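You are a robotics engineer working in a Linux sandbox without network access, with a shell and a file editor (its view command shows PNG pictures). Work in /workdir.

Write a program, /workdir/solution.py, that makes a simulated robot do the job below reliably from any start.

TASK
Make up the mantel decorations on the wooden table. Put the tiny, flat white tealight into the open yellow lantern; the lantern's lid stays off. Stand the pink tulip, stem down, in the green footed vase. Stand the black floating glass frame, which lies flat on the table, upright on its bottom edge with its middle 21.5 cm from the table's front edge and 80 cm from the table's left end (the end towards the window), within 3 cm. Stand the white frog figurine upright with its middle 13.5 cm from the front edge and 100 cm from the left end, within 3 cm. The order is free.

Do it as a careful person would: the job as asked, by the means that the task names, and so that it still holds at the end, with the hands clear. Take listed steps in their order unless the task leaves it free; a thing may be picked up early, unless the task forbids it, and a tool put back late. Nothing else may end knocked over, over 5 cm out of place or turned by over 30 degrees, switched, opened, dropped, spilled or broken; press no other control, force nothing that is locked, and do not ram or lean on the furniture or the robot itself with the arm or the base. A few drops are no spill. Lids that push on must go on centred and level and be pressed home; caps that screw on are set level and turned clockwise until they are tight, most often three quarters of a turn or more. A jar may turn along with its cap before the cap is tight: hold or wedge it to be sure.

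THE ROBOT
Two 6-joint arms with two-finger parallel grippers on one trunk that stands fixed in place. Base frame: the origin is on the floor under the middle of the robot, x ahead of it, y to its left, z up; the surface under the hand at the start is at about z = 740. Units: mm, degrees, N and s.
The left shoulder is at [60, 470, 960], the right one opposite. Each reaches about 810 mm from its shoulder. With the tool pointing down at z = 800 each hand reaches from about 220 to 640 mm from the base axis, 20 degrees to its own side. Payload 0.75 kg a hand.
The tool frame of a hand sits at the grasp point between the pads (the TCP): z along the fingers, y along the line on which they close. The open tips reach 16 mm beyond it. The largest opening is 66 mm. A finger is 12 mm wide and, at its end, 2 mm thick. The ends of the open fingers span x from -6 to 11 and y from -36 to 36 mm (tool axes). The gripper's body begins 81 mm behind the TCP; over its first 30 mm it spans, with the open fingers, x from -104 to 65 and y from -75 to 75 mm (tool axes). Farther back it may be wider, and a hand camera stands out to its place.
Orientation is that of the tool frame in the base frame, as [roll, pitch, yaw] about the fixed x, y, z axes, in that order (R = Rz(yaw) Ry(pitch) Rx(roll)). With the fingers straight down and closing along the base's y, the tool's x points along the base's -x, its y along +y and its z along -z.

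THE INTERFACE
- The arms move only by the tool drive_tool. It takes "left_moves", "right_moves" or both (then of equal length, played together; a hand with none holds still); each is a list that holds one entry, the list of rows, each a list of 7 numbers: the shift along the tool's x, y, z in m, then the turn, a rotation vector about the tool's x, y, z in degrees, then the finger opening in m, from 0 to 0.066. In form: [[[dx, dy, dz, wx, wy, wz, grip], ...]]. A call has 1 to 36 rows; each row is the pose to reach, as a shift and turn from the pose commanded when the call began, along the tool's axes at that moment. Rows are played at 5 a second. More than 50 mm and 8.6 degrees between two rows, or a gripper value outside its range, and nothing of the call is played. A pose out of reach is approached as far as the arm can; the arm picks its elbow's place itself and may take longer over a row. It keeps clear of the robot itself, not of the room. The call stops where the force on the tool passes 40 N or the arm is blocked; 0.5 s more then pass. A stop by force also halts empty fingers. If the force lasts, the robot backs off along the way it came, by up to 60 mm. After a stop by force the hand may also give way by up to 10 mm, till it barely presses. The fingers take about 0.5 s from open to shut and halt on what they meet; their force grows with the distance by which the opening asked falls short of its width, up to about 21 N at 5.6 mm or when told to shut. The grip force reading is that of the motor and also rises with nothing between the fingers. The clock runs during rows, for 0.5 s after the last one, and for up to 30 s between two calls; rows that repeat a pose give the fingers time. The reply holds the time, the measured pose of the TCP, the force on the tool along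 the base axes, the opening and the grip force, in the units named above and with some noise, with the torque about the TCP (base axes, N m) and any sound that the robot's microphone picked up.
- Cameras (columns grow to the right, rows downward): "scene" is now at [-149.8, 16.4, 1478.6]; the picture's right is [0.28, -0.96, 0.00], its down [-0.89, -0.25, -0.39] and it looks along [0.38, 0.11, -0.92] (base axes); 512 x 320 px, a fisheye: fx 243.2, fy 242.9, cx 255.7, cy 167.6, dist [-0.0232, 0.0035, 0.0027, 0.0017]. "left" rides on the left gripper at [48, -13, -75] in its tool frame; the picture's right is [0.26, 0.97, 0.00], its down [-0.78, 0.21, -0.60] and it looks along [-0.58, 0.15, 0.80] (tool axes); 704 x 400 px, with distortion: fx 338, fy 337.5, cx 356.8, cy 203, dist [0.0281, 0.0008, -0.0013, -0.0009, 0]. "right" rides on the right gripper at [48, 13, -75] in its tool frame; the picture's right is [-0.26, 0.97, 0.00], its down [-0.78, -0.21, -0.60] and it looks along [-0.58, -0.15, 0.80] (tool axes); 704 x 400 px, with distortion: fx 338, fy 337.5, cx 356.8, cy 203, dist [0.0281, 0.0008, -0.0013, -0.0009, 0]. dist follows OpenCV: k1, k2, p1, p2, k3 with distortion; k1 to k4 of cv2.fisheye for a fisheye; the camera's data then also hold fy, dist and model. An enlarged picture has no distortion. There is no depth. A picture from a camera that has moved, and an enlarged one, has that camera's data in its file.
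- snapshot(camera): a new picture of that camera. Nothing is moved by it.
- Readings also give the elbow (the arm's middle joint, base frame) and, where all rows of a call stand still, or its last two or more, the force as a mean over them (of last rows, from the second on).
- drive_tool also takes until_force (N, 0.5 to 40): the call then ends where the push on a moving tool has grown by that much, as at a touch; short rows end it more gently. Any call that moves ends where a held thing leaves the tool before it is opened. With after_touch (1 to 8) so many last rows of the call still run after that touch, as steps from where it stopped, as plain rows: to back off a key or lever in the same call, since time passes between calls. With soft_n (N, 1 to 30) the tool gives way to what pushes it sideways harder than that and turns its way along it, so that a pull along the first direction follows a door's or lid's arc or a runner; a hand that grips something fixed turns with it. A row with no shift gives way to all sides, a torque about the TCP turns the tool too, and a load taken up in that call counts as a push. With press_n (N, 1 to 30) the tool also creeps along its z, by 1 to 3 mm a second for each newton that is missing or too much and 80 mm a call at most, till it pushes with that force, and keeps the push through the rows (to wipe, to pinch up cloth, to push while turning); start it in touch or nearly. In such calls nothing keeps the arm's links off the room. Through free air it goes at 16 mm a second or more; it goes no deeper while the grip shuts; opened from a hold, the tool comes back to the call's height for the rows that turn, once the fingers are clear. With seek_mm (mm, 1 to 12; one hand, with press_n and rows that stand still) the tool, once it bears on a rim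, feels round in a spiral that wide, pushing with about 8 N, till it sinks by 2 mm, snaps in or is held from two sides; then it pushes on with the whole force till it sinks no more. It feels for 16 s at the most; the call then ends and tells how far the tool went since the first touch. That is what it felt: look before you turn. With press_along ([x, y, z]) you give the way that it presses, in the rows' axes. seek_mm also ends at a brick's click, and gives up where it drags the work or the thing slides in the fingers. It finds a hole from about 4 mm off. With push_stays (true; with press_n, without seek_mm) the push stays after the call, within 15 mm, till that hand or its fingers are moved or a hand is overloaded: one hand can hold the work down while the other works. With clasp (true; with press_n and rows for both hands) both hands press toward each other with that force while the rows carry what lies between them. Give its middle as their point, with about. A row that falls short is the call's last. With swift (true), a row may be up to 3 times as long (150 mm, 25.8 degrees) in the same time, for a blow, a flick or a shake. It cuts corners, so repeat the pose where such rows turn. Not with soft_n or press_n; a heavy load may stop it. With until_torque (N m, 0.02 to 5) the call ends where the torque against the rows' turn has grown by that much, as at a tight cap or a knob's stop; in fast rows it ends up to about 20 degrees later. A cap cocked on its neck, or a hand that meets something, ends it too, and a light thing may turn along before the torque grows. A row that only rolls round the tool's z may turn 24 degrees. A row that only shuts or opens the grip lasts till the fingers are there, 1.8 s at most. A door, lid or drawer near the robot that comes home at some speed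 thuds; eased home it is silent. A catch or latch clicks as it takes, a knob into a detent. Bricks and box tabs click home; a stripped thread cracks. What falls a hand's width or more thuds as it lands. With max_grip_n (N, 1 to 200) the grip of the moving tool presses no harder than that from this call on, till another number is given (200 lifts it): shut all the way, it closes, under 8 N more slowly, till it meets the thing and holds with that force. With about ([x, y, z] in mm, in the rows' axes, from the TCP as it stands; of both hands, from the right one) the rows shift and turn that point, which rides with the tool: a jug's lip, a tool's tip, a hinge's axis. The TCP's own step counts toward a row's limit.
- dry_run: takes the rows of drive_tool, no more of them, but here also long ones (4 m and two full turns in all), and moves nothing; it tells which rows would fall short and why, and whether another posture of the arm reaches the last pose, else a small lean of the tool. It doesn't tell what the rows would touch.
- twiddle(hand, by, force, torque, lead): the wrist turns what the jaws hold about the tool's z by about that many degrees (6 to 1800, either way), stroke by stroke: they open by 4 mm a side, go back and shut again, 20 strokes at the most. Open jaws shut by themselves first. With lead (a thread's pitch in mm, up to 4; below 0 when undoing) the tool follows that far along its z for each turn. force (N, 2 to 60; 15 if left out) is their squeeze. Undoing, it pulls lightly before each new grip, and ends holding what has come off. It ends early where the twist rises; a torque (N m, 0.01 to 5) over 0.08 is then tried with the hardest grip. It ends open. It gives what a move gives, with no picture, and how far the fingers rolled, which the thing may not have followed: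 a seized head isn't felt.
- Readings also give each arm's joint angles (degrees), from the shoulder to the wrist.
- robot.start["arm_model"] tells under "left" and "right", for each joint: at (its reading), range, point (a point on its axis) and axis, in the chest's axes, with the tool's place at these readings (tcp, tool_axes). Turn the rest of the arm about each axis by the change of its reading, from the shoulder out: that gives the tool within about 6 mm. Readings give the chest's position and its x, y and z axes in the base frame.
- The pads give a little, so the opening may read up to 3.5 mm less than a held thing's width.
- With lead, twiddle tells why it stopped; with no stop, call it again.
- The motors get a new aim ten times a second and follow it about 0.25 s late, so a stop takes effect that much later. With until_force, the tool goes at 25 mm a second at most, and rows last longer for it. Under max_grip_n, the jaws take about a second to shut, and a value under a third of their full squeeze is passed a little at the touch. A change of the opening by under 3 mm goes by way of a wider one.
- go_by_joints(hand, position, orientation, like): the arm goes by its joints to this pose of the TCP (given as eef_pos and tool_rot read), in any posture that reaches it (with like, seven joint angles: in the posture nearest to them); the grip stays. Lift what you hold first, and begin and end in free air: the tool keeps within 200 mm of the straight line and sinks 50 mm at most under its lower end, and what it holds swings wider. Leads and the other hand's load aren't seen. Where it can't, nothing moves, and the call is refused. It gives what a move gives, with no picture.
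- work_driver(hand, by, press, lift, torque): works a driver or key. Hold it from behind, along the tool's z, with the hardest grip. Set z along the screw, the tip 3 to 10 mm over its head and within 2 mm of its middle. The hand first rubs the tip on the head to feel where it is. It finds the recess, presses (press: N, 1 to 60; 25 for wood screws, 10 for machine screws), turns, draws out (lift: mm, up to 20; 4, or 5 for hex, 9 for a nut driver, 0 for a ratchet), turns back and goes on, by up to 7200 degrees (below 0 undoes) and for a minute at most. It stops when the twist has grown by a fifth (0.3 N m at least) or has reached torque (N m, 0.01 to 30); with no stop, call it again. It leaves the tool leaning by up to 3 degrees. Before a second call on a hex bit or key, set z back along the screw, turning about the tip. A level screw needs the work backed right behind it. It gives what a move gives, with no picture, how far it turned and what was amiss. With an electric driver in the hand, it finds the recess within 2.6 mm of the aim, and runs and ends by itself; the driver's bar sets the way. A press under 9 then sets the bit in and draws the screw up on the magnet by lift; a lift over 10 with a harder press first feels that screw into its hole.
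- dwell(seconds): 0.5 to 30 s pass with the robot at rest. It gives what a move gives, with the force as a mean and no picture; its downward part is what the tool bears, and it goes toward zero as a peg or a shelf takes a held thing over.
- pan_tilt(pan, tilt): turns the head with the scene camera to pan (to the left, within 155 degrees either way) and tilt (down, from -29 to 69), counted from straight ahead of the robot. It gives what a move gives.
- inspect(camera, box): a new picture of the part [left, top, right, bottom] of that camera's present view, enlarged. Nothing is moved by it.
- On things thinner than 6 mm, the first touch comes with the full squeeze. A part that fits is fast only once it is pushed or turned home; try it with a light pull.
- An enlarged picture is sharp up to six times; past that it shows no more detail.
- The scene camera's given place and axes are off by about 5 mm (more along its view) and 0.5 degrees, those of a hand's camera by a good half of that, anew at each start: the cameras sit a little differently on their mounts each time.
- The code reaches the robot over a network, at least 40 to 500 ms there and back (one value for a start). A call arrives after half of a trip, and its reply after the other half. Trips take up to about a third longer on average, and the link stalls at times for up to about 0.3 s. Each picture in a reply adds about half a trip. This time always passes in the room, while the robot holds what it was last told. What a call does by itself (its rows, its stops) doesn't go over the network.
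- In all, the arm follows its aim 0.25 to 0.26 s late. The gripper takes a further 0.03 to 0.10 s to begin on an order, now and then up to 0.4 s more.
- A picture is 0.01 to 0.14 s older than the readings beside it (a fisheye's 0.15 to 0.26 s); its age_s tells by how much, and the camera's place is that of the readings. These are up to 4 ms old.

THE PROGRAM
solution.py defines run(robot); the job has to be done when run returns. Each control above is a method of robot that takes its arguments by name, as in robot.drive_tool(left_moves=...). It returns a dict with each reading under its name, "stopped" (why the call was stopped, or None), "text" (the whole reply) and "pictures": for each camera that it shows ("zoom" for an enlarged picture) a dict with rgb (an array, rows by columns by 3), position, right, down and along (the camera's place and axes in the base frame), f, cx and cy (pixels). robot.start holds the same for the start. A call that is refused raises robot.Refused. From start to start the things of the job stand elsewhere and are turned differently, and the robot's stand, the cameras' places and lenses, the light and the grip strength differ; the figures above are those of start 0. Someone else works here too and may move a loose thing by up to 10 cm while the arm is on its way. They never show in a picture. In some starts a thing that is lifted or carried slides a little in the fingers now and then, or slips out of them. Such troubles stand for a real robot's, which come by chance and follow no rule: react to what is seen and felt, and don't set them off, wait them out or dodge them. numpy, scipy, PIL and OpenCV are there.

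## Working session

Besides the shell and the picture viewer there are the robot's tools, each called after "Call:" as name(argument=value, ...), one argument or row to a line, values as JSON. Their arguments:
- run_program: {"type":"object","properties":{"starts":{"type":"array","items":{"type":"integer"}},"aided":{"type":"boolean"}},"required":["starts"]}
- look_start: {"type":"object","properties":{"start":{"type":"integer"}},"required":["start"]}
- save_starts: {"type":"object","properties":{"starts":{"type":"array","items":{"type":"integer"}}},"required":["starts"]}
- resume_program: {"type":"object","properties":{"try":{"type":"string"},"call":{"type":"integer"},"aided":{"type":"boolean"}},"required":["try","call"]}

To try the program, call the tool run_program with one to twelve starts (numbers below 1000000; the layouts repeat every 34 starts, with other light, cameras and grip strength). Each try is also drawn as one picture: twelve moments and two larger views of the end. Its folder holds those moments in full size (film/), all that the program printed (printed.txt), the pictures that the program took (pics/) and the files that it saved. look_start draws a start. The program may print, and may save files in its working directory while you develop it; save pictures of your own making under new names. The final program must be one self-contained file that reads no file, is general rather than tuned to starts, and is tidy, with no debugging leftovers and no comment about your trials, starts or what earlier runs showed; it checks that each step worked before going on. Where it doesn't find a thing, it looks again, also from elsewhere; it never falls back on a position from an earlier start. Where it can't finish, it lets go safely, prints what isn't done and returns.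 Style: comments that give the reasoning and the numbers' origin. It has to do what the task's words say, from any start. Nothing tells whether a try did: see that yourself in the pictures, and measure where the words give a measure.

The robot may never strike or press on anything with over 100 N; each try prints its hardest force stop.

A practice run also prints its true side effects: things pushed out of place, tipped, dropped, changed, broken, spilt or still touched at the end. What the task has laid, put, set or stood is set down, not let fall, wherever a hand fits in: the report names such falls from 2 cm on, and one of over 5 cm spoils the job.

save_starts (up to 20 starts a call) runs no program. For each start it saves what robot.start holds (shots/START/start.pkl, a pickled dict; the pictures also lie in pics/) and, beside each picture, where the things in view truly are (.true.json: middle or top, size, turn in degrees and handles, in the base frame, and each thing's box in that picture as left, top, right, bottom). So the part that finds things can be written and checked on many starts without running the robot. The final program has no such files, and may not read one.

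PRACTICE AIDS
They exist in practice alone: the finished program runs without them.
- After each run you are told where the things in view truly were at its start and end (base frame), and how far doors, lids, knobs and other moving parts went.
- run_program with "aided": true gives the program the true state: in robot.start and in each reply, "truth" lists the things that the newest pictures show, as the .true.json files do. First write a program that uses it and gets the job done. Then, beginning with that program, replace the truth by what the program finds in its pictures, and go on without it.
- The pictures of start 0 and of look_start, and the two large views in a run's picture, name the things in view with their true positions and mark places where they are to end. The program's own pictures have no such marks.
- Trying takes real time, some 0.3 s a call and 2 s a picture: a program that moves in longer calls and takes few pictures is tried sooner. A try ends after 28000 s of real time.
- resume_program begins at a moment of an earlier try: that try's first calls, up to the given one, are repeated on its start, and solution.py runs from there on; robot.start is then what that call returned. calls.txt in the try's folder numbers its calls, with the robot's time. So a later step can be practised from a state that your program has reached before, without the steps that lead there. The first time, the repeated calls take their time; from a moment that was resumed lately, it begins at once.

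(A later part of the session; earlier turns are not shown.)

```bash
cd /workdir && cat src/a_core.py
```

```text
from contextlib import suppress
from itertools import product
from typing import NamedTuple

import cv2
import numpy as np
from scipy.optimize import least_squares, minimize
from scipy.spatial.transform import Rotation

TABLE_Z = 740.0                   # height of the table top, from the robot's description
UP = np.array([0.0, 0.0, 1.0])
DOWN = np.diag([-1.0, 1.0, -1.0])  # tool axes with the fingers down, closing along y
WIDE = 66.0                       # largest opening


class Trouble(Exception):
    """A step did not work out; the caller looks again and retries or gives up."""


# ---------------------------------------------------------------- geometry

def rot_x(deg):
    c, s = np.cos(np.radians(deg)), np.sin(np.radians(deg))
    return np.array([[1, 0, 0], [0, c, -s], [0, s, c]])


def rot_y(deg):
    c, s = np.cos(np.radians(deg)), np.sin(np.radians(deg))
    return np.array([[c, 0, s], [0, 1, 0], [-s, 0, c]])


def rot_z(deg):
    c, s = np.cos(np.radians(deg)), np.sin(np.radians(deg))
    return np.array([[c, -s, 0], [s, c, 0], [0, 0, 1]])


def turn(vector):
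    """Rotation matrix of a rotation vector in degrees."""
    return cv2.Rodrigues(np.radians(np.asarray(vector, float)))[0]


def turn_vector(matrix):
    return Rotation.from_matrix(matrix).as_rotvec(degrees=True)


def norm(v):
    return float(np.linalg.norm(v))


def unit(v):
    return np.asarray(v, float) / (norm(v) + 1e-12)


def heading(v):
    return float(np.degrees(np.arctan2(v[1], v[0])))


def wrap(deg, period=360.0):
    return (deg + period / 2) % period - period / 2


def angle_between(a, b):
    return float(np.degrees(np.arccos(np.clip(unit(a) @ unit(b), -1, 1))))


def at_height(xy, z):
    return np.array([xy[0], xy[1], z], float)


class Pose(NamedTuple):
    """A place, and axes as the columns of a matrix; a @ b is b given in a's frame."""

    position: np.ndarray
    axes: np.ndarray = np.eye(3)

    def __matmul__(self, other):
        return Pose(self.apply(other.position), self.axes @ other.axes)

    def apply(self, points):
        return np.asarray(points, float) @ self.axes.T + self.position

    def local(self, points):
        return (np.asarray(points, float) - self.position) @ self.axes

    def inverse(self):
        return Pose(self.local(np.zeros(3)), self.axes.T)

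    def shifted(self, shift):
        return Pose(self.position + np.asarray(shift, float), self.axes)

    def turned(self, matrix, about=None):
        about = self.position if about is None else about
        return Pose(about + matrix @ (self.position - about), matrix @ self.axes)


def lengths(vectors):
    return np.sqrt(np.einsum("ij,ij->i", vectors, vectors))


def to_segments(points, starts, ends):
    """For each segment (rows) and point: the distance, and how far along (0 to 1) the nearest spot is."""
    way = ends - starts
    span = (way ** 2).sum(1, keepdims=True) + 1e-9
    onto = way @ points.T - (way * starts).sum(1, keepdims=True)
    along = np.clip(onto / span, 0, 1)
    square = lengths(points) ** 2 - 2 * starts @ points.T + (starts ** 2).sum(1, keepdims=True)
    return np.sqrt(np.abs(square + along * (along * span - 2 * onto))), along


def to_box(points, low, high):
    return lengths(np.maximum(0, np.maximum(low - points, points - high)))


# -------------------------------------------------------------- kinematics

# Link lengths and joint ranges are those of robot.start["arm_model"], without its locked
# third joint. The left arm is the mirror image of the right one.
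UPPER_ARM = np.array([59.55, 0.0, 300.0])
FOREARM = 300.0
HAND = 199.7
JOINT_RANGE = np.array([[-175, 175], [-104, 70], [2, 178], [-175, 175], [-105, 126], [-175, 175.0]])
MIRROR = {"left": -1, "right": 1}
PARK = np.array([0.0, -45, 110, 0, 113, 0])  # hand high beside the head camera's view of the table


def shoulder(side):
    return np.array([60.0, -470.0 * MIRROR[side], 960.0])


def chain(side, q):
    """Elbow, wrist, TCP and tool axes at the six joint angles q."""
    s = MIRROR[side]
    axes = rot_z(s * q[0]) @ rot_y(q[1])
    elbow = shoulder(side) + axes @ UPPER_ARM
    axes = axes @ rot_y(q[2])
    wrist = elbow + axes[:, 2] * FOREARM
    axes = axes @ rot_z(s * q[3]) @ rot_y(q[4]) @ rot_z(s * q[5])
    return elbow, wrist, wrist + axes[:, 2] * HAND, axes


def forward(side, q):
    return chain(side, q)[2:]


def inverse(side, tcp, axes, like):
    """Joint angles (elbow up, wrist nearest to `like`) for a pose, or None.

    Seven degrees are kept from each stop, for the joints' zero errors and friction, and the
    elbow stays bent by 14 degrees, where the arm still follows a straight line well.
    """
    s = MIRROR[side]
    wrist = tcp - axes[:, 2] * HAND - shoulder(side)
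    upper = norm(UPPER_ARM)
    cosine = (wrist @ wrist - upper ** 2 - FOREARM ** 2) / (2 * upper * FOREARM)
    if not -1 < cosine < np.cos(np.radians(14)):
        return None
    bend = np.arccos(cosine)
    kink = np.degrees(np.arctan2(UPPER_ARM[0], UPPER_ARM[2]))
    lean = np.degrees(np.arctan2(np.hypot(wrist[0], wrist[1]), wrist[2])
                      - np.arctan2(FOREARM * np.sin(bend), upper + FOREARM * np.cos(bend)))
    m = (rot_z(heading(wrist)) @ rot_y(lean + np.degrees(bend))).T @ axes
    found = []
    for flip in (1, -1):
        q = np.array([s * heading(wrist), lean - kink, np.degrees(bend) + kink,
                      s * heading(flip * m[:2, 2]),
                      flip * np.degrees(np.arccos(np.clip(m[2, 2], -1, 1))),
                      s * heading([-flip * m[2, 0], flip * m[2, 1]])])
        if np.all(q > JOINT_RANGE[:, 0] + 7) and np.all(q < JOINT_RANGE[:, 1] - 7):
            found.append(q)
    return min(found, key=lambda q: np.abs(q - like).sum()) if found else None


def straight(side, q, tcp, axes, step=15.0):
    """Joint path along a straight line from the joint angles q to a pose, or None."""
    tcp0, axes0 = forward(side, q)
    swing = turn_vector(axes0.T @ axes)
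    count = int(max(norm(tcp - tcp0) / step, norm(swing) / 4)) + 1
    path = []
    for t in np.arange(1, count + 1) / count:
        nxt = inverse(side, tcp0 + t * (tcp - tcp0), axes0 @ turn(t * swing), q)
        if nxt is None or np.abs(nxt - q).max() > 25:   # out of reach, or the wrist would flip
            return None
        q = nxt
        path.append(q)
    return path


def joint_line(q0, q1, step=3.0):
    count = int(np.abs(q1 - q0).max() / step) + 1
    return [q0 + (q1 - q0) * t for t in np.arange(1, count + 1) / count]


def joint_lag(side, q):
    """Sag and friction of the soft joints in degrees: a joint rests at command + sag -+ friction.

    The figures were fitted to the readings after to-and-fro moves of each joint. Only the
    shoulder's depend much on posture, through the torque of the arm's weight (N m).
    """
    elbow, wrist, tcp, _ = chain(side, q)
    out = rot_z(MIRROR[side] * q[0])[:, 0]
    lever = (np.array([elbow, wrist, tcp]) - shoulder(side)) @ out / 1000
    torque = lever @ [8.2, 8.0, 3.5]
    sag = np.array([0, 0.2 + 0.155 * torque, 0.5, 0, 0, 0])
    friction = np.array([0.22, 0.52 + 0.095 * abs(torque), 0.48, 0.22, 0.3, 0.2])
    return sag, friction


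class Arm:
    """One arm, driven in true joint angles: the readings plus the calibrated zero errors."""

    def __init__(self, robot, side):
        self.robot, self.side = robot, side
        self.zero = np.zeros(6)    # true minus read joint angles
        self.mount = np.zeros(6)   # the hand camera's shift and turn on its mount, in tool axes
        self.drift = np.zeros(6)   # sag beyond joint_lag, learnt on the way; a load shows here
        self.grip = WIDE
        self.command = None        # the joint command that the next rows count from
        self.trail = []            # true joint angles passed since the last grasp
        self._read(robot.start)

    def _read(self, reply):
        self.read = np.delete(np.array(reply[self.side + "_joint angles"], float), 2)
        self.width = float(reply[self.side + "_width"])
        self.force = np.array(reply[self.side + "_wrist_force"], float)

    @property
    def q(self):
        return self.read + self.zero

    @property
    def tcp(self):
        return forward(self.side, self.q)[0]

    @property
    def pose(self):
        return Pose(*forward(self.side, self.q))

    def anchor(self, q=None):
        """Make the command known, at the start and after a stop, by sending the arm where it is.

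        With true joint angles q, the arm goes there by its joints instead.
        """
        read = self.read if q is None else q - self.zero
        self.command = read - joint_lag(self.side, read)[0] - self.drift
        tcp, axes = forward(self.side, self.command)
        try:
            self._read(self.robot.go_by_joints(
                hand=self.side, position=tcp.tolist(),
                orientation=Rotation.from_matrix(axes).as_euler("xyz", degrees=True).tolist(),
                like=np.insert(self.command, 2, 0).tolist()))
        except self.robot.Refused:
            pass   # the estimate is within the joints' friction, and `drift` takes up the rest

    def _play(self, commands):
        """Send joint commands as rows of drive_tool; return why it stopped early, or None."""
        aims, commands = [self.command, *commands], []
        for a, b in zip(aims, aims[1:]):   # a row may take 50 mm and 8.6 degrees
            step = Pose(*forward(self.side, a)).inverse() @ Pose(*forward(self.side, b))
            count = int(max(norm(step.position) / 42, norm(turn_vector(step.axes)) / 7.5)) + 1
            commands += [a + (b - a) * t for t in np.arange(1, count + 1) / count]
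        for first in range(0, len(commands), 36):
            part = commands[first:first + 36]
            tcp0, axes0 = forward(self.side, self.command)
            rows = []
            for q in part:
                tcp, axes = forward(self.side, q)
                rows.append([*(axes0.T @ (tcp - tcp0) / 1000).tolist(),
                             *turn_vector(axes0.T @ axes).tolist(), self.grip / 1000])
            try:
                reply = self.robot.drive_tool(**{self.side + "_moves": [rows]})
            except self.robot.Refused as refusal:
                raise Trouble(f"a move of the {self.side} arm was refused: {refusal}") from None
            self._read(reply)
            self.command = part[-1]
            if reply["stopped"]:
                self.anchor()
                return reply["stopped"]
        return None

    def follow(self, path, speed=150.0, learn=True):
        """Run through true joint angles at about `speed` mm/s, leading each joint by its lag."""
        knots = np.array([self.q, *path]) - self.zero
        poses = [forward(self.side, q) for q in knots]
        # A row lasts 0.2 s. Turns count 5 mm a degree, and 30 mm a row (so 6 degrees) leaves
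        # room under drive_tool's limits for the lead.
        spans = [max(norm(b[0] - a[0]), 5 * norm(turn_vector(a[1].T @ b[1])), 4 * np.abs(d).max(), 1e-6)
                 for a, b, d in zip(poses, poses[1:], np.diff(knots, axis=0))]
        length = np.r_[0, np.cumsum(spans)]
        stride = min(0.2 * speed, 30.0)
        marks = np.linspace(0, length[-1], int(length[-1] / stride) + 2)
        if length[-1] > 2 * stride > 20:   # ease in and out
            marks = np.sort(np.r_[marks, 0.3 * marks[1], marks[-1] - 0.3 * marks[1]])
        points = np.array([np.interp(marks, length, knots[:, j]) for j in range(6)]).T
        commands, way, held = [], np.zeros(6), points[0].copy()
        for q in points[1:]:
            moving = np.abs(q - held) > 0.08   # about one step of the joints' encoders
            way[moving] = np.sign(q - held)[moving]
            held[moving] = q[moving]
            sag, friction = joint_lag(self.side, q)
            commands.append(q - sag - self.drift + way * friction)
        stopped = self._play(commands + commands[-1:])
        if stopped:
            self.trail += path[:int(np.argmin([norm(q - self.q) for q in path]))]
            raise Trouble(f"the {self.side} arm was stopped: {stopped}")
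        self.trail += path
        miss = self.read - points[-1]
        if norm(self.tcp - forward(self.side, path[-1])[0]) > 22:   # twice the worst sag
            self.anchor()
            raise Trouble(f"the {self.side} arm fell short of its aim")
        if learn and np.abs(miss).max() < 3:   # more is no sag: a contact, or another posture
            self.drift = np.clip(self.drift + 0.6 * np.abs(way) * miss, -2, 2)

    def move(self, pose, speed=150.0, within=None, learn=True):
        """Go straight to a pose; with `within` (mm), correct until the TCP is that near."""
        for _ in range(3 if within else 1):
            if within and norm(self.tcp - pose.position) <= within:
                return
            path = straight(self.side, self.q, *pose)
            if path is None:
                raise Trouble(f"the {self.side} arm cannot reach {np.round(pose.position)}")
            self.follow(path, speed, learn)

    def lower(self, pose):
        """Go down to a pose, or press gently on what is in the way.

        Friction can hold a loaded arm back by a centimetre, so the aim goes on by up to 12 mm
        while the TCP is too high. The soft arm gives about 1 N a mm.
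        """
        for beyond in (0, 4, 8, 12):
            self.move(pose.shifted(-beyond * UP), 25, learn=False)
            if self.tcp[2] < pose.position[2] + 1.5:
                return

    def relax(self):
        """Neither press nor bear a load any more, so that the hand stays put when it opens."""
        self.drift = np.zeros(6)
        self.follow([self.q], learn=False)

        """Tell the fingers an opening in mm; return the width they stop at."""
        self.grip = float(np.clip(opening, 0, WIDE))
        self._play([self.command] * 2)
        return self.width

    def rest(self, seconds=0.5):
        self._read(self.robot.dwell(seconds=seconds))


# ----------------------------------------------------------------- cameras

class View:
    """A picture with its camera's place; `axes` has the rows right, down and along."""

    def __init__(self, picture):
        self.rgb = np.asarray(picture["rgb"])
        self.position = np.array(picture["position"], float)
        self.axes = np.array([picture["right"], picture["down"], picture["along"]], float)
        self.focal = np.array([picture["f"], picture.get("fy", picture["f"])], float)
        self.centre = np.array([picture["cx"], picture["cy"]], float)
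        self.dist = picture.get("dist")
        self.fisheye = picture.get("model") == "fisheye"
        self.given = self.position, self.axes

    def _lens(self, xy):
        if self.dist is None:
            return xy
        k, r2 = self.dist, (xy ** 2).sum(1, keepdims=True)
        if self.fisheye:
            r = np.sqrt(r2) + 1e-9
            t = np.arctan(r)
            return xy / r * t * (1 + k[0] * t ** 2 + k[1] * t ** 4 + k[2] * t ** 6 + k[3] * t ** 8)
        skew = np.array([k[3], k[2]])
        return xy * (1 + k[0] * r2 + k[1] * r2 ** 2 + k[4] * r2 ** 3 + 2 * (xy @ skew)[:, None]) + r2 * skew

    def depth(self, points):
        return (np.atleast_2d(points) - self.position) @ self.axes[2]

    def pixels(self, points):
        local = (np.atleast_2d(points) - self.position) @ self.axes.T
        xy = np.clip(local[:, :2] / np.maximum(local[:, 2:], 1.0), -4, 4)
        return self._lens(xy) * self.focal + self.centre

    def rays(self, pixels):
        seen = (np.atleast_2d(pixels) - self.centre) / self.focal
        xy = seen.copy()
        for _ in range(6):
            xy += seen - self._lens(xy)
        return np.c_[xy, np.ones(len(xy))] @ self.axes

    def on_level(self, pixels, z):
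        return hit_level(self.position, self.rays(pixels), z)

    def shows(self, points, margin=2):
        uv = self.pixels(points)
        size = np.array(self.rgb.shape[1::-1])
        return np.all((uv >= margin) & (uv <= size - 1 - margin), axis=1) & (self.depth(points) > 10)


def hit_level(origin, rays, z):
    return origin + rays * ((z - origin[2]) / rays[:, 2])[:, None]


def sample(image, pixels):
    """Bilinear values of an image at pixels of shape (rows, columns, 2)."""
    return cv2.remap(image, pixels.astype(np.float32), None, cv2.INTER_LINEAR)


def place_hand_view(view, side, read, zero, mount):
    """True place and axes of a hand camera that was read at the joint angles `read`."""
    tcp0, axes0 = forward(side, read)
    tcp, axes = forward(side, read + zero)
    position, camera = view.given
    return (tcp + axes @ (axes0.T @ (position - tcp0) + mount[:3]),
            camera @ axes0 @ (axes @ turn(mount[3:])).T)


def place_head_view(view, error):
    position, camera = view.given
    return position + error[:3], camera @ turn(error[3:]).T


# The table map is a top view at 1 mm a pixel: rows along x, columns along y. It covers
# all of the table that the hand cameras see.
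MAP_ORIGIN = np.array([140.0, -950.0])
MAP_SHAPE = (720, 1900)


def top_view(view, origin=MAP_ORIGIN, shape=MAP_SHAPE, z=TABLE_Z):
    """The picture projected on a level plane, and where that is valid."""
    grid = np.mgrid[:shape[0], :shape[1]].reshape(2, -1).T + origin
    points = np.c_[grid, np.full(len(grid), z)]
    uv = view.pixels(points)
    valid = np.all((uv >= 2) & (uv <= np.array(view.rgb.shape[1::-1]) - 3), axis=1)
    return sample(view.rgb, uv.reshape(*shape, 2)), valid.reshape(shape)


def mosaic(tiles):
    """Head pictures joined on the table map, as one view straight down; black where none shows."""
    image = np.zeros((*MAP_SHAPE, 3), np.uint8)
    for tile in tiles:
        part, inside = top_view(tile)
        image[inside] = np.maximum(part[inside], 1)
    position = np.mean([tile.position for tile in tiles], axis=0)
    cy, cx = position[:2] - MAP_ORIGIN
    return View({"rgb": image, "position": position, "right": (0, 1, 0), "down": (1, 0, 0), "along": -UP,
                 "f": position[2] - TABLE_Z, "cx": cx, "cy": cy})


def grain(image, valid):
    """Fine detail at even contrast, so that two cameras' pictures of the wood compare."""
    weight = valid.astype(np.float32)
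    grey = np.log(image.astype(np.float32).mean(2) + 8) * weight
    fine, coarse = (cv2.GaussianBlur(grey, (0, 0), s) / (cv2.GaussianBlur(weight, (0, 0), s) + 1e-4)
                    for s in (0.9, 4))
    detail = (fine - coarse) * weight
    return detail / np.sqrt(cv2.GaussianBlur(detail ** 2, (0, 0), 6) + 0.008 ** 2)


def match_grain(view, table_grain, search, tolerance):
    """Pairs of table points, as a hand view and as the map place them; None if too few agree.

    Things that stand up from the table do not fit the plane's homography and drop out.
    """
    half = 16
    middle = view.on_level(view.centre, TABLE_Z)[0, :2] * 0.6 + view.position[:2] * 0.4
    low = np.clip(np.round(middle - MAP_ORIGIN - 380), 0, np.array(MAP_SHAPE) - 100).astype(int)
    shape = tuple(np.minimum(760, np.array(MAP_SHAPE) - low))
    image, valid = top_view(view, MAP_ORIGIN + low, shape)
    lit = image.max(2) > 0.45 * np.median(image[valid].max(1)) if valid.any() else valid
    valid &= cv2.erode(lit.astype(np.uint8), np.ones((7, 7))) > 0   # leaves out the black fingers
    own = grain(image, valid)
    filled = cv2.blur(valid.astype(np.float32), (2 * half + 1,) * 2)
    pairs = []
    for i in range(half, shape[0] - half, 20):
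        for j in range(half, shape[1] - half, 20):
            if filled[i, j] < 0.9:
                continue
            a, b = np.maximum(low + [i, j] - half - search, 0)
            c, d = low + [i, j] + half + search + 1
            score = cv2.matchTemplate(table_grain[a:c, b:d], own[i - half:i + half + 1, j - half:j + half + 1],
                                      cv2.TM_CCOEFF_NORMED)
            _, best, _, (v, u) = cv2.minMaxLoc(score)
            if best > 0.45 and 0 < u < score.shape[0] - 1 and 0 < v < score.shape[1] - 1:
                peak = [0.5 * (lo - hi) / (lo - 2 * best + hi - 1e-9)
                        for lo, hi in ((score[u - 1, v], score[u + 1, v]), (score[u, v - 1], score[u, v + 1]))]
                pairs.append([low[0] + i, low[1] + j, a + u + half + peak[0], b + v + half + peak[1]])
    if len(pairs) < 25:
        return None
    pairs = np.array(pairs).reshape(-1, 2, 2) + MAP_ORIGIN
    agree = cv2.findHomography(pairs[:, 0], pairs[:, 1], cv2.RANSAC, tolerance, maxIters=4000)[1]
    if agree is None or agree.sum() < 25:
        return None
    pairs = pairs[agree.ravel() > 0]
    return np.concatenate([pairs, np.full((len(pairs), 2, 1), TABLE_Z)], axis=2)


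class Eyes:
    """The three cameras, calibrated against each other and the arms on the table's wood grain.

    The hands lie degrees from where they are read, mostly through zero errors of the joints.
    A patch of grain seen by a hand camera and by the head camera must be one point of the
    table; from some hundred such points come the zero errors and the cameras' mounting errors.
    """

    def __init__(self, robot, arms):
        self.robot, self.arms = robot, arms
        self.error = np.zeros(6)   # the head camera's shift and turn, in base axes
        self.sightings = []
        robot.pan_tilt(pan=0, tilt=52)   # centres the table's front half; the head then stays put
        self.whole = View(robot.snapshot(camera="scene")["pictures"]["scene"])

    def _enlarge(self, camera, whole, points, least):
        """An enlarged picture round some points, of a box that is at least 2 x `least` pixels wide."""
        uv = whole.pixels(points)
        size = np.array(whole.rgb.shape[1::-1])
        half = min(max(least, np.ptp(uv, axis=0).max() / 2 + 4), size.min() / 2 - 1)
        middle = np.clip((uv.min(0) + uv.max(0)) / 2, half, size - half)
        box = [int(v) for v in (*(middle - half), *(middle + half))]
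        return View(self.robot.inspect(camera=camera, box=box)["pictures"]["zoom"])

    def zoom(self, points, least=50):
        """An enlarged head picture; 2 x 50 pixels give five times, which is 0.7 mm a pixel."""
        view = self._enlarge("scene", self.whole, points, least)
        view.position, view.axes = place_head_view(view, self.error)
        return view

    def hand(self, arm, points=None):
        """A hand camera's picture, or an enlarged one round some points."""
        def placed(view):
            view.position, view.axes = place_hand_view(view, arm.side, arm.read, arm.zero, arm.mount)
            return view

        view = placed(View(self.robot.snapshot(camera=arm.side)["pictures"][arm.side]))
        return view if points is None else placed(self._enlarge(arm.side, view, points, 50))

    def survey(self):
        """Enlarged pictures of the whole table, and the map of its grain as the head is read."""
        self.tiles = [self.zoom([260, -800, TABLE_Z])] + self.scan()
        rgb = mosaic(self.tiles).rgb
        self.grain = grain(rgb, rgb.max(2) > 0)

    def scan(self):
        """Two rows of enlarged pictures along the table; each covers some 40 cm."""
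        return [self.zoom([x, y, TABLE_Z]) for x in (660, 340) for y in (-520, 680, -220, 380, 80)]

    def sight(self, arm, view):
        """Match a hand view with the map and keep 50 of the pairs for the calibration."""
        probe = View.__new__(View)
        probe.__dict__.update(view.__dict__)
        # Six degrees are 50 mm on the table from the hands' height: search wide, then narrow.
        for search, tolerance in ((64, 4.0), (12, 2.0), (4, 1.5)):
            pairs = match_grain(probe, self.grain, search, tolerance)
            if pairs is None:
                return False
            position, axes = probe.position, probe.axes
            rays = (pairs[:, 0] - position) @ axes.T

            def misfit(x):
                seen = hit_level(position + x[:3], rays @ axes @ turn(x[3:]).T, TABLE_Z)
                return np.r_[(seen - pairs[:, 1])[:, :2].ravel(), x / 20]

            x = least_squares(misfit, np.zeros(6), loss="soft_l1").x
            probe.position, probe.axes = position + x[:3], axes @ turn(x[3:]).T
        keep = np.linspace(0, len(pairs) - 1, min(50, len(pairs))).astype(int)
        self.sightings.append((arm, arm.read.copy(), view, rays[keep], pairs[keep, 1] - self.whole.given[0]))
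        return True

    def calibrate(self):
        """Fit all errors to the sightings; return the misfit on the table in mm (rms).

        The spreads are the description's: head 5 mm and 0.5 degrees, hand cameras half of that,
        joints some degrees. Each sighting also gets 0.15 degrees of play in every joint.
        """
        sides = list(self.arms)
        spread = np.r_[5, 5, 7, [0.5] * 3, ([1, 1, 1, 2.5, 2.5, 2.5] + [2.5] * 3 + [0.25] * 3) * 2,
                       [0.15] * 6 * len(self.sightings)]
        x = np.zeros(len(spread))
        x[:30] = np.r_[self.error, np.concatenate([np.r_[self.arms[s].zero, self.arms[s].mount] for s in sides])]

        def misfit(sighting, v):
            arm, read, view, rays, head_rays = sighting
            position, axes = place_hand_view(view, arm.side, read, v[6:12] + v[18:], v[12:18])
            by_head = hit_level(self.whole.given[0] + v[:3], head_rays @ turn(v[3:6]).T, TABLE_Z)
            return (hit_level(position, rays @ axes, TABLE_Z) - by_head)[:, :2].ravel()

        for _ in range(5):   # Gauss-Newton; a match is good to 0.5 mm, stray ones are played down
            normal, slope, errors = np.diag(spread ** -2.0), x / spread ** 2, []
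            for n, sighting in enumerate(self.sightings):
                own = 6 + 12 * sides.index(sighting[0].side)
                used = np.r_[0:6, own:own + 12, 30 + 6 * n:36 + 6 * n]
                e = misfit(sighting, x[used])
                jacobian = np.array([misfit(sighting, x[used] + d) - e for d in np.eye(24) * 0.01]).T / 0.01
                weight = 4 / (1 + (e / max(0.7, 2 * np.median(np.abs(e)))) ** 2)
                normal[np.ix_(used, used)] += jacobian.T @ (jacobian * weight[:, None])
                slope[used] += jacobian.T @ (e * weight)
                errors.append(e)
            x -= np.linalg.solve(normal, slope)
        self.error = x[:6]
        for n, side in enumerate(sides):
            self.arms[side].zero, self.arms[side].mount = np.split(x[6 + 12 * n:18 + 12 * n], 2)
        for view in (self.whole, *self.tiles):
            view.position, view.axes = place_head_view(view, self.error)
        return float(np.sqrt(np.mean(np.concatenate(errors) ** 2)))


# Poses for the calibration: TCP, the fingers' lean from straight down (a rotation vector) and the
# turn about them. They vary every joint, and keep the hand 6 cm above the lantern (z = 955).
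SIGHTS = {
    "left": [((330, 480, 1060), (0, 0, 0), 0), ((260, 420, 1040), (0, 25, 0), -70),
             ((400, 300, 1040), (25, 0, 0), 60), ((400, 60, 1050), (-20, -15, 0), -30),
             ((330, 120, 1040), (0, 10, 0), -130), ((330, 330, 1060), (-30, 0, 0), 30),
             ((300, 300, 1040), (0, -30, 0), 150)],
    "right": [((300, -480, 1000), (0, 0, 0), 0), ((260, -420, 960), (0, 25, 0), 70),
              ((380, -330, 1000), (-25, 0, 0), -60), ((400, -120, 1030), (20, -15, 0), 30),
              ((330, -160, 1020), (0, 10, 0), 130), ((330, -330, 1000), (30, 0, 0), -30),
              ((300, -300, 1000), (0, -30, 0), -150)],
}
```

```bash
cd /workdir && cat src/b_shapes.py src/d_room.py
```

```text
# ------------------------------------------------------------------ shapes

def spread_on_sphere(count):
    """Evenly spread unit vectors (a Fibonacci spiral), 3 % long so that their hull fits the ball."""
    z = 1 - (2 * np.arange(count) + 1) / count
    around = np.arange(count) * np.pi * (3 - np.sqrt(5))
    return 1.03 * np.c_[np.sqrt(1 - z ** 2) * np.cos(around), np.sqrt(1 - z ** 2) * np.sin(around), z]


SPHERE = spread_on_sphere(40)
CIRCLE = np.array([rot_z(a)[:, 0] for a in range(0, 360, 10)])


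def box(x, y, z):
    """The eight corners of a box with these ranges."""
    return np.array([[a, b, c] for a in x for b in y for c in z], float)


def skin(corners, spacing):
    """Points about `spacing` apart on the faces of a solid whose corners are ordered as in box."""
    grid = corners.reshape(2, 2, 2, 3)
    for axis in range(3):
        near, far = grid.take([0], axis), grid.take([1], axis)
        count = int(np.linalg.norm(far - near, axis=-1).max() / spacing) + 2
        grid = np.concatenate([near + t * (far - near) for t in np.linspace(0, 1, count)], axis)
    outer = np.ones(grid.shape[:3], bool)
    outer[1:-1, 1:-1, 1:-1] = False
    return grid[outer]


class Shape:
    """A thing's form in its own axes: convex parts, each a colour (or None) and corner points.

    `rests` are its poses on a level surface at the origin. `girth` is half its usual thickness.
    """

    is_round = False
    pointer = (1, 0, 0)   # a direction that lies about level in every rest, and so tells the turn

    def __init__(self, parts, rests, girth):
        self.parts, self.rests, self.girth = parts, rests, girth
        self.points = np.concatenate([points for _, points in parts])
        self.reach = lengths(self.points).max()
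        self.colours = sorted({colour for colour, _ in parts if colour})
        # About 120 probes inside the coloured parts, shared out by size, serve the coarse search.
        rng = np.random.default_rng(0)
        sizes = np.array([np.sort(np.ptp(p, axis=0))[1:].prod() * bool(c) for c, p in parts])
        self.probes = []
        for (colour, points), count in zip(parts, np.ceil(120 * sizes / sizes.sum()).astype(int)):
            a, b = rng.choice(points, (2, count))
            inner = 0.85 * (a + rng.random((count, 1)) * (b - a)) + 0.15 * points.mean(0)
            self.probes += [(colour, point) for point in inner]


class Turned(Shape):
    """A shell that is round about z, from its outline of (radius, height) and its wall thickness."""

    is_round = True

    def __init__(self, colour, outline, wall=0.0, bare=0):
        """The first `bare` stretches of the outline do not have the colour."""
        self.outline, self.wall = np.array(outline, float), wall
        self.radius, self.height = self.outline.max(0)
        rings = [CIRCLE * r + UP * z for r, z in self.outline]
        parts = [(colour if n >= bare else None, np.r_[a, b]) for n, (a, b) in enumerate(zip(rings, rings[1:]))]
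        super().__init__(parts, [Pose(np.zeros(3))], self.radius)

    def distance(self, points):
        flat = np.c_[np.hypot(points[:, 0], points[:, 1]), points[:, 2]]
        inside = flat[:, 0] < np.interp(flat[:, 1], self.outline[:, 1], self.outline[:, 0])
        return to_segments(flat, self.outline[:-1], self.outline[1:])[0].min(0) - self.wall * inside


class Limbs(Shape):
    """Chains of balls (x, y, z, radius), each chain with a colour and a flattening along z."""

    def __init__(self, chains, rests, girth):
        links = [(colour, flat, a, b) for colour, flat, balls in chains for a, b in zip(balls, balls[1:])]
        self.starts, self.ends = (np.array([link[n] for link in links], float) for n in (2, 3))
        super().__init__([(colour, np.concatenate([SPHERE * [1, 1, flat] * r + centre for *centre, r in pair]))
                          for colour, flat, *pair in links], rests, girth)

    def distance(self, points):
        gap, along = to_segments(points, self.starts[:, :3], self.ends[:, :3])
        return (gap - self.starts[:, 3:] - along * (self.ends - self.starts)[:, 3:]).min(0)


class PictureFrame(Shape):
    """x runs across, y to the top edge and z out of the face; the origin is the middle."""

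    HALF = np.array([83.5, 114.0, 15.5])
    RAIL = 17.0
    GLASS = 1.5   # the front pane's face
    FLAT = Pose(UP * HALF[2], rot_z(-90))
    STANDING = Pose(UP * HALF[1], rot_y(-90) @ rot_z(-90))

    def __init__(self):
        x, y, z = self.HALF
        rails = [box((s * x, s * (x - self.RAIL)), (-y, y), (-z, z)) for s in (1, -1)]
        rails += [box((-x, x), (s * y, s * (y - self.RAIL)), (-z, z)) for s in (1, -1)]
        # The photo's green field lies below its sky: that tells the bottom edge from the top.
        super().__init__([("black", skin(rail, 32)) for rail in rails]
                         + [("green", box((-48, 48), (-45, 5), (0, 1))), (None, box((-x, x), (-y, y), (0, 1)))],
                         [self.FLAT, self.STANDING], 40)

    def distance(self, points):
        return to_box(points, -self.HALF, self.HALF)


# All sizes are in mm, measured on the things themselves in calibrated pictures.
LANTERN = Turned("yellow", [(52, 0), (55.5, 6), (56, 215)], wall=6)
LID = Turned("yellow", [(57, 0), (57, 10), (44, 36), (15, 55), (15, 80), (0, 96)])
VASE = Turned("green", [(42, 0), (42, 10), (32, 25), (44, 50), (53, 80), (49, 110), (33, 140), (29, 155),
                        (35, 176)], wall=4)
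VASE_FLOOR = 25.0   # inside, above the table
TEALIGHT = Turned("white", [(19, 0), (19, 14), (0, 14)], bare=1)   # the metal cup mirrors the wood
FRAME = PictureFrame()

# The origin is the middle of the bloom, and x runs from the stem to it. Lying on its bloom and
# the stem's end, the tulip slopes by 3 degrees; it may lie rolled by any angle.
STEM_END = np.array([-236.0, 2.0, 0.0])
STEM = [(-234, 2, 0, 2.7), (-196, -3.5, 0, 2.7), (-156, -7, 0, 2.7), (-120, -7.7, 0, 2.7), (-80, -5, 0, 2.7),
        (-24, 0.5, 0, 2.7)]
BARE_STEM = np.array([(x, np.interp(x, *np.array(STEM).T[:2]), 0) for x in range(-230, -135, 6)])
PETALS = ("pink", 1, [(-14, 0.5, 0, 10), (-3, 0, 0, 15), (14, 0, 0, 13.5)])
BLOOM = Limbs([PETALS], [], 15)
TULIP = Limbs([("green", 1, STEM),
               ("green", 0.25, [(-132, -10, 0, 1), (-84, -15, 0, 7), (-35, -22.5, 0, 1)]),
               ("green", 0.25, [(-110, -4, 0, 1), (-72, 6, 0, 6), (-35, 21, 0, 1)]),
               PETALS],
              [Pose(UP * 15, rot_y(-3) @ rot_x(roll)) for roll in (0, 90, 180)], 15)
TULIP.probes = Limbs([("green", 1, STEM), PETALS], [], 15).probes   # the leaves may stand on edge
TULIP.pointer = BARE_STEM.mean(0)

# The origin is on the table under the middle of the frog, which looks along -x. It tips over
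# easily; its other rests, on its back and on its face, are the two wide faces of its hull.
FROG_HEAD = np.array([4.0, 15.0, 80.0])
FROG = Limbs([("white", 1, [(1, 12, 32, 28), (6, 16, 53, 20), (4, 16, 83, 18), (-4, 5, 86, 10)]),
              ("white", 1, [(-1, 24, 97, 6), (9, 7, 98, 6)]),
              ("white", 1, [(8, 27, 55, 11), (6, 35, 31, 12)]),
              ("white", 1, [(-8, 21, 17, 16), (-17, 52, 13, 11), (-27, 27, 10, 8), (-28, -20, 7, 7)]),
              ("white", 1, [(8, 0, 16, 12), (11, -26, 15, 10), (11, -53, 8, 7), (8, -49, 65, 6), (23, -49, 69, 4)]),
              ("white", 1, [(8, -2, 52, 8), (13, -42, 42, 6)])],
             [Pose(np.zeros(3)), Pose(UP * 28, rot_y(90) @ rot_z(5)), Pose(UP * 36, rot_y(-105))], 45)
FROG.pointer = (0, 1, 0)

# A finger's sections as (z, inner face, outer face, half width), the faces counted from the
# half opening; then the gripper's rail, hand camera, side block, motor and wrist. Tool axes.
FINGER_SECTIONS = [(16, 0, 2, 5), (0, 0.5, 8, 10), (-20, 2.5, 17, 17), (-48, 6, 27, 28), (-78, 7, 27, 21)]
FINGER = [np.concatenate([box((-w, w), (inner, outer), [z]) for z, inner, outer, w in pair])
          for pair in zip(FINGER_SECTIONS, FINGER_SECTIONS[1:])]
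GRIPPER = [box((-22, 17), (-76, 76), (-100, -75)), box((17, 62), (-24, 24), (-100, -70)),
           box((-112, -60), (-22, 22), (-135, -95)), box((-60, 15), (-22, 22), (-135, -95)),
           box((-35, 35), (-35, 35), (-215, -135))]
HAND_CAMERA = np.array([48.0, 0.0, -75.0])
FINGERTIP = 16.0     # beyond the TCP
LINK_RADIUS = 38.0   # of the forearm and the upper arm
TABLE_TOP = skin(box((300, 800), (-950, 650), (TABLE_Z, TABLE_Z)), 100)   # roughly, for any stand of the robot
PLATE = np.array([(-200.0, -610, 600), (178, 610, 830)])   # the robot's base plate, in the base frame

# The back of the table belongs to other things, which the cameras do not follow. These boxes
# keep the hands off them: (mm from the front edge), (mm from the left end), height.
KEEP_OUT = [((294, 900), (450, 508), 88),       # cream candle
            ((315, 900), (330, 490), 122),      # green candle, and both flames
            ((305, 900), (0, 260), 160),        # clock
            ((340, 900), (1050, 1250), 235),    # wooden frame
            ((270, 900), (1280, 1800), 40),     # sponge
            ((410, 900), (1480, 1800), 150),    # printer
            ((480, 900), (0, 1800), 250),       # bottle and photo stand
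            ((600, 900), (0, 1800), 1500),      # shelf
            ((-600, 900), (-600, -200), 1500)]  # wall with the window


def both_fingers(points, opening):
    one = points + [0, opening / 2, 0]
    return [one, one * [1, -1, 1]]


def arm_parts(arm, fingers_only=False):
    """The convex parts of an arm as it stands, in the base frame."""
    elbow, wrist, tcp, axes = chain(arm.side, arm.q)
    tool = Pose(tcp, axes)
    parts = [tool.apply(finger) for part in FINGER for finger in both_fingers(part, arm.width)]
    if not fingers_only:
        joints = [SPHERE * (LINK_RADIUS + 8) + joint for joint in (shoulder(arm.side), elbow, wrist)]
        parts += [tool.apply(part) for part in GRIPPER] + [np.r_[a, b] for a, b in zip(joints, joints[1:])]
    return parts


# ---------------------------------------------------------------- planning

ROOMY = 18.0      # a gap that needs no bettering: the hand strays by a few mm when it goes slowly
TIGHT = 3.0       # the least gap that is accepted
OPEN_AIR = 45.0   # from this gap on, the hand may swing and go fast
STEP = 16.0       # between the poses of a way that are checked
FINGER_SKIN = np.unique(np.concatenate([skin(part, 11) for part in FINGER]).round(), axis=0)
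GRIPPER_SKIN = np.concatenate([skin(part, 18) for part in GRIPPER])


class Way(NamedTuple):
    """A way between a pose of the tool and open air."""

    pose: Pose
    path: list   # joint angles, from the pose outwards in steps of STEP
    gap: float
    merit: float


class Mover:
    """Plans for one arm, with its fingers at an opening and perhaps a load held with some grasp."""

    def __init__(self, scene, side, opening, spared=(), load=None, grasp=None):
        """Close in, the table and the `spared` things may be touched: by the load if there is one."""
        self.scene, self.side, self.spared, self.load = scene, side, spared, load
        self.body = np.concatenate([*both_fingers(FINGER_SKIN, opening), GRIPPER_SKIN])
        self.first_free = 10 + len(self.body) if load else 0   # of the points in `gaps`
        if load:
            self.body = np.concatenate([self.body, grasp.local(load.shape.points[::3])])

    def gaps(self, q):
        """The least distances (mm, up to 60) of arm and load: to what they must not touch, and to all."""
        elbow, wrist, tcp, axes = chain(self.side, q)
        links = elbow + np.outer(np.arange(10) / 9, wrist - elbow)
        points = np.concatenate([links, Pose(tcp, axes).apply(self.body)])
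        radii = np.r_[[LINK_RADIUS] * 10, np.zeros(len(self.body))]
        hard, soft = [60.0], [(points[:, 2] - radii).min() - TABLE_Z]
        for thing in self.scene.known():
            near = np.flatnonzero(lengths(points - thing.pose.position) - radii < thing.shape.reach + 60)
            if len(near) and thing is not self.load:
                gap = thing.shape.distance(thing.pose.local(points[near])) - radii[near]
                soft.append(gap.min())
                hard.append(gap[near < self.first_free].min(initial=60) if thing in self.spared else gap.min())
        on_table = self.scene.table.local(points) * [1, -1, 1]
        extent = np.array([(min(column) - 100, max(column) + 100) for column in on_table[::8].T.tolist()]).T
        for depth, from_left, height in KEEP_OUT:
            low, high = np.array([depth, from_left, (-100, height)], float).T
            if np.all(low < extent[1]) and np.all(high > extent[0]):
                hard.append((to_box(on_table, low, high) - radii).min())
        # The robot itself: upper arm, forearm, both pedestals and the head's mast. Its own
        # parts move together, so half the gap will do.
        posts = np.array([shoulder("left"), shoulder("right"), (-170, 0, 1500)])
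        gap = to_segments(points[10:][self.body[:, 2] > -135][::2], np.array([elbow, elbow, *posts]),
                          np.array([shoulder(self.side), wrist, *posts * [1, 1, 0]]))[0]
        hard.append(2 * (gap.min(1) - [60, 40, 90, 90, 90]).min())
        # The robot guards its plate by its readings, which are up to 10 mm off there.
        hard.append((to_box(points, *PLATE) - radii).min() - 10)
        return min(hard), min(hard + soft)

    def out_from(self, q, direction):
        """The way from the joint angles q towards open air, as far as the arm reaches.

        Fingers that straddle a thing, or point down, first draw back along themselves.
        """
        start = pose = Pose(*forward(self.side, q))
        drawing = start.axes[2, 2] < -0.7 or self.spared and not self.load
        path, gap, free = [q], 60.0, self.gaps(q)[1]
        while free < OPEN_AIR and len(path) < 28:
            pose = backed_off(pose, STEP) if drawing and len(path) == 1 else pose.shifted(direction * STEP)
            step = straight(self.side, path[-1], *pose)
            if step is None:
                break
            path.append(step[-1])
            here, free = self.gaps(step[-1])
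            gap = min(gap, here)
        return Way(start, path, gap, min(gap, ROOMY) - (OPEN_AIR - min(free, OPEN_AIR)) / 3)

    def best_out(self, q, directions=None, enough=ROOMY):
        """Of the ways out, the best: upwards, back along the fingers, or up and towards the robot."""
        tcp, axes = forward(self.side, q)
        homewards = unit((shoulder(self.side) - tcp) * [1, 1, 0])
        best = None
        for direction in directions or (UP, -axes[:, 2], unit(UP - [0.3, 0, 0]), unit(UP + 0.4 * homewards)):
            way = self.out_from(q, direction)
            if best is None or way.merit > best.merit + 0.5:
                best = way
            if best.merit >= enough - 0.5:
                break
        return best

    def best_way(self, options, directions=None):
        """The best way to any of the (tool pose, cost in mm of gap) on offer; None if all are too tight."""
        ranked = []
        for pose, cost in options:
            q = inverse(self.side, *pose, PARK)
            if q is not None:
                gap = min(self.gaps(q)[0], ROOMY)
                if gap >= TIGHT:
                    ranked.append((gap, cost + posture_cost(q), q))
        best = None
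        for gap, cost, q in sorted(ranked, key=lambda entry: entry[1] - entry[0]):
            if best is not None and gap - cost <= best.merit:
                break
            way = self.best_out(q, directions, gap)
            way = way._replace(gap=min(way.gap, gap), merit=min(way.merit, gap) - cost)
            if way.gap >= TIGHT and (best is None or way.merit > best.merit):
                best = way
        return best

    def trace(self, q, poses):
        """The joint path from q straight through some tool poses, and its least gap; or None."""
        path = [q]
        for pose in poses:
            step = straight(self.side, path[-1], *pose)
            if step is None:
                return None
            path += step
        return path, min(self.gaps(q)[0] for q in path[1:])

    def route(self, start, goal):
        """A joint path through open air: direct, with the arm raised, or by a detour."""
        need = min(28.0, self.gaps(start)[1] - 2, self.gaps(goal)[1] - 2)
        rng = np.random.default_rng(0)
        lift = np.array([0, -1.0, 0, 0, 0, 0])   # at the shoulder: up and back
        detours = [[start + a * lift, goal + b * lift] for a, b in
                   ((0, 0), (10, 0), (0, 10), (10, 10), (25, 10), (10, 25), (25, 25))]
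        detours += [[start + a * lift, PARK, goal + a * lift] for a in (0, 10, 25)]
        detours += [[start + a * lift, (start + goal) / 2 + 15 * lift + rng.normal(0, 25, 6), goal + b * lift]
                    for a, b in rng.choice([0, 10, 25], (200, 2))]
        for detour in detours:
            stops = [start, *np.clip(detour, JOINT_RANGE[:, 0] + 5, JOINT_RANGE[:, 1] - 5), goal]
            path = [q for a, b in zip(stops, stops[1:]) for q in joint_line(a, b, 2.0)]
            if all(self.gaps(q)[1] >= need for q in path[4::5] + path):
                return path
        raise Trouble(f"the {self.side} arm finds no free route")


def backed_off(pose, distance):
    return pose.shifted(-distance * pose.axes[:, 2])


def posture_cost(q):
    """In mm of gap: for a twisted wrist, a joint near its stop, and a straight elbow or wrist."""
    to_stop = np.minimum(q - JOINT_RANGE[:, 0], JOINT_RANGE[:, 1] - q).min()
    return (0.012 * np.abs(q[3:] - [0, 50, 0]).sum() + 0.5 * max(0, 14 - to_stop)
            + 0.2 * max(0, 55 - q[2]) + 0.3 * max(0, 20 - abs(q[4])))
```

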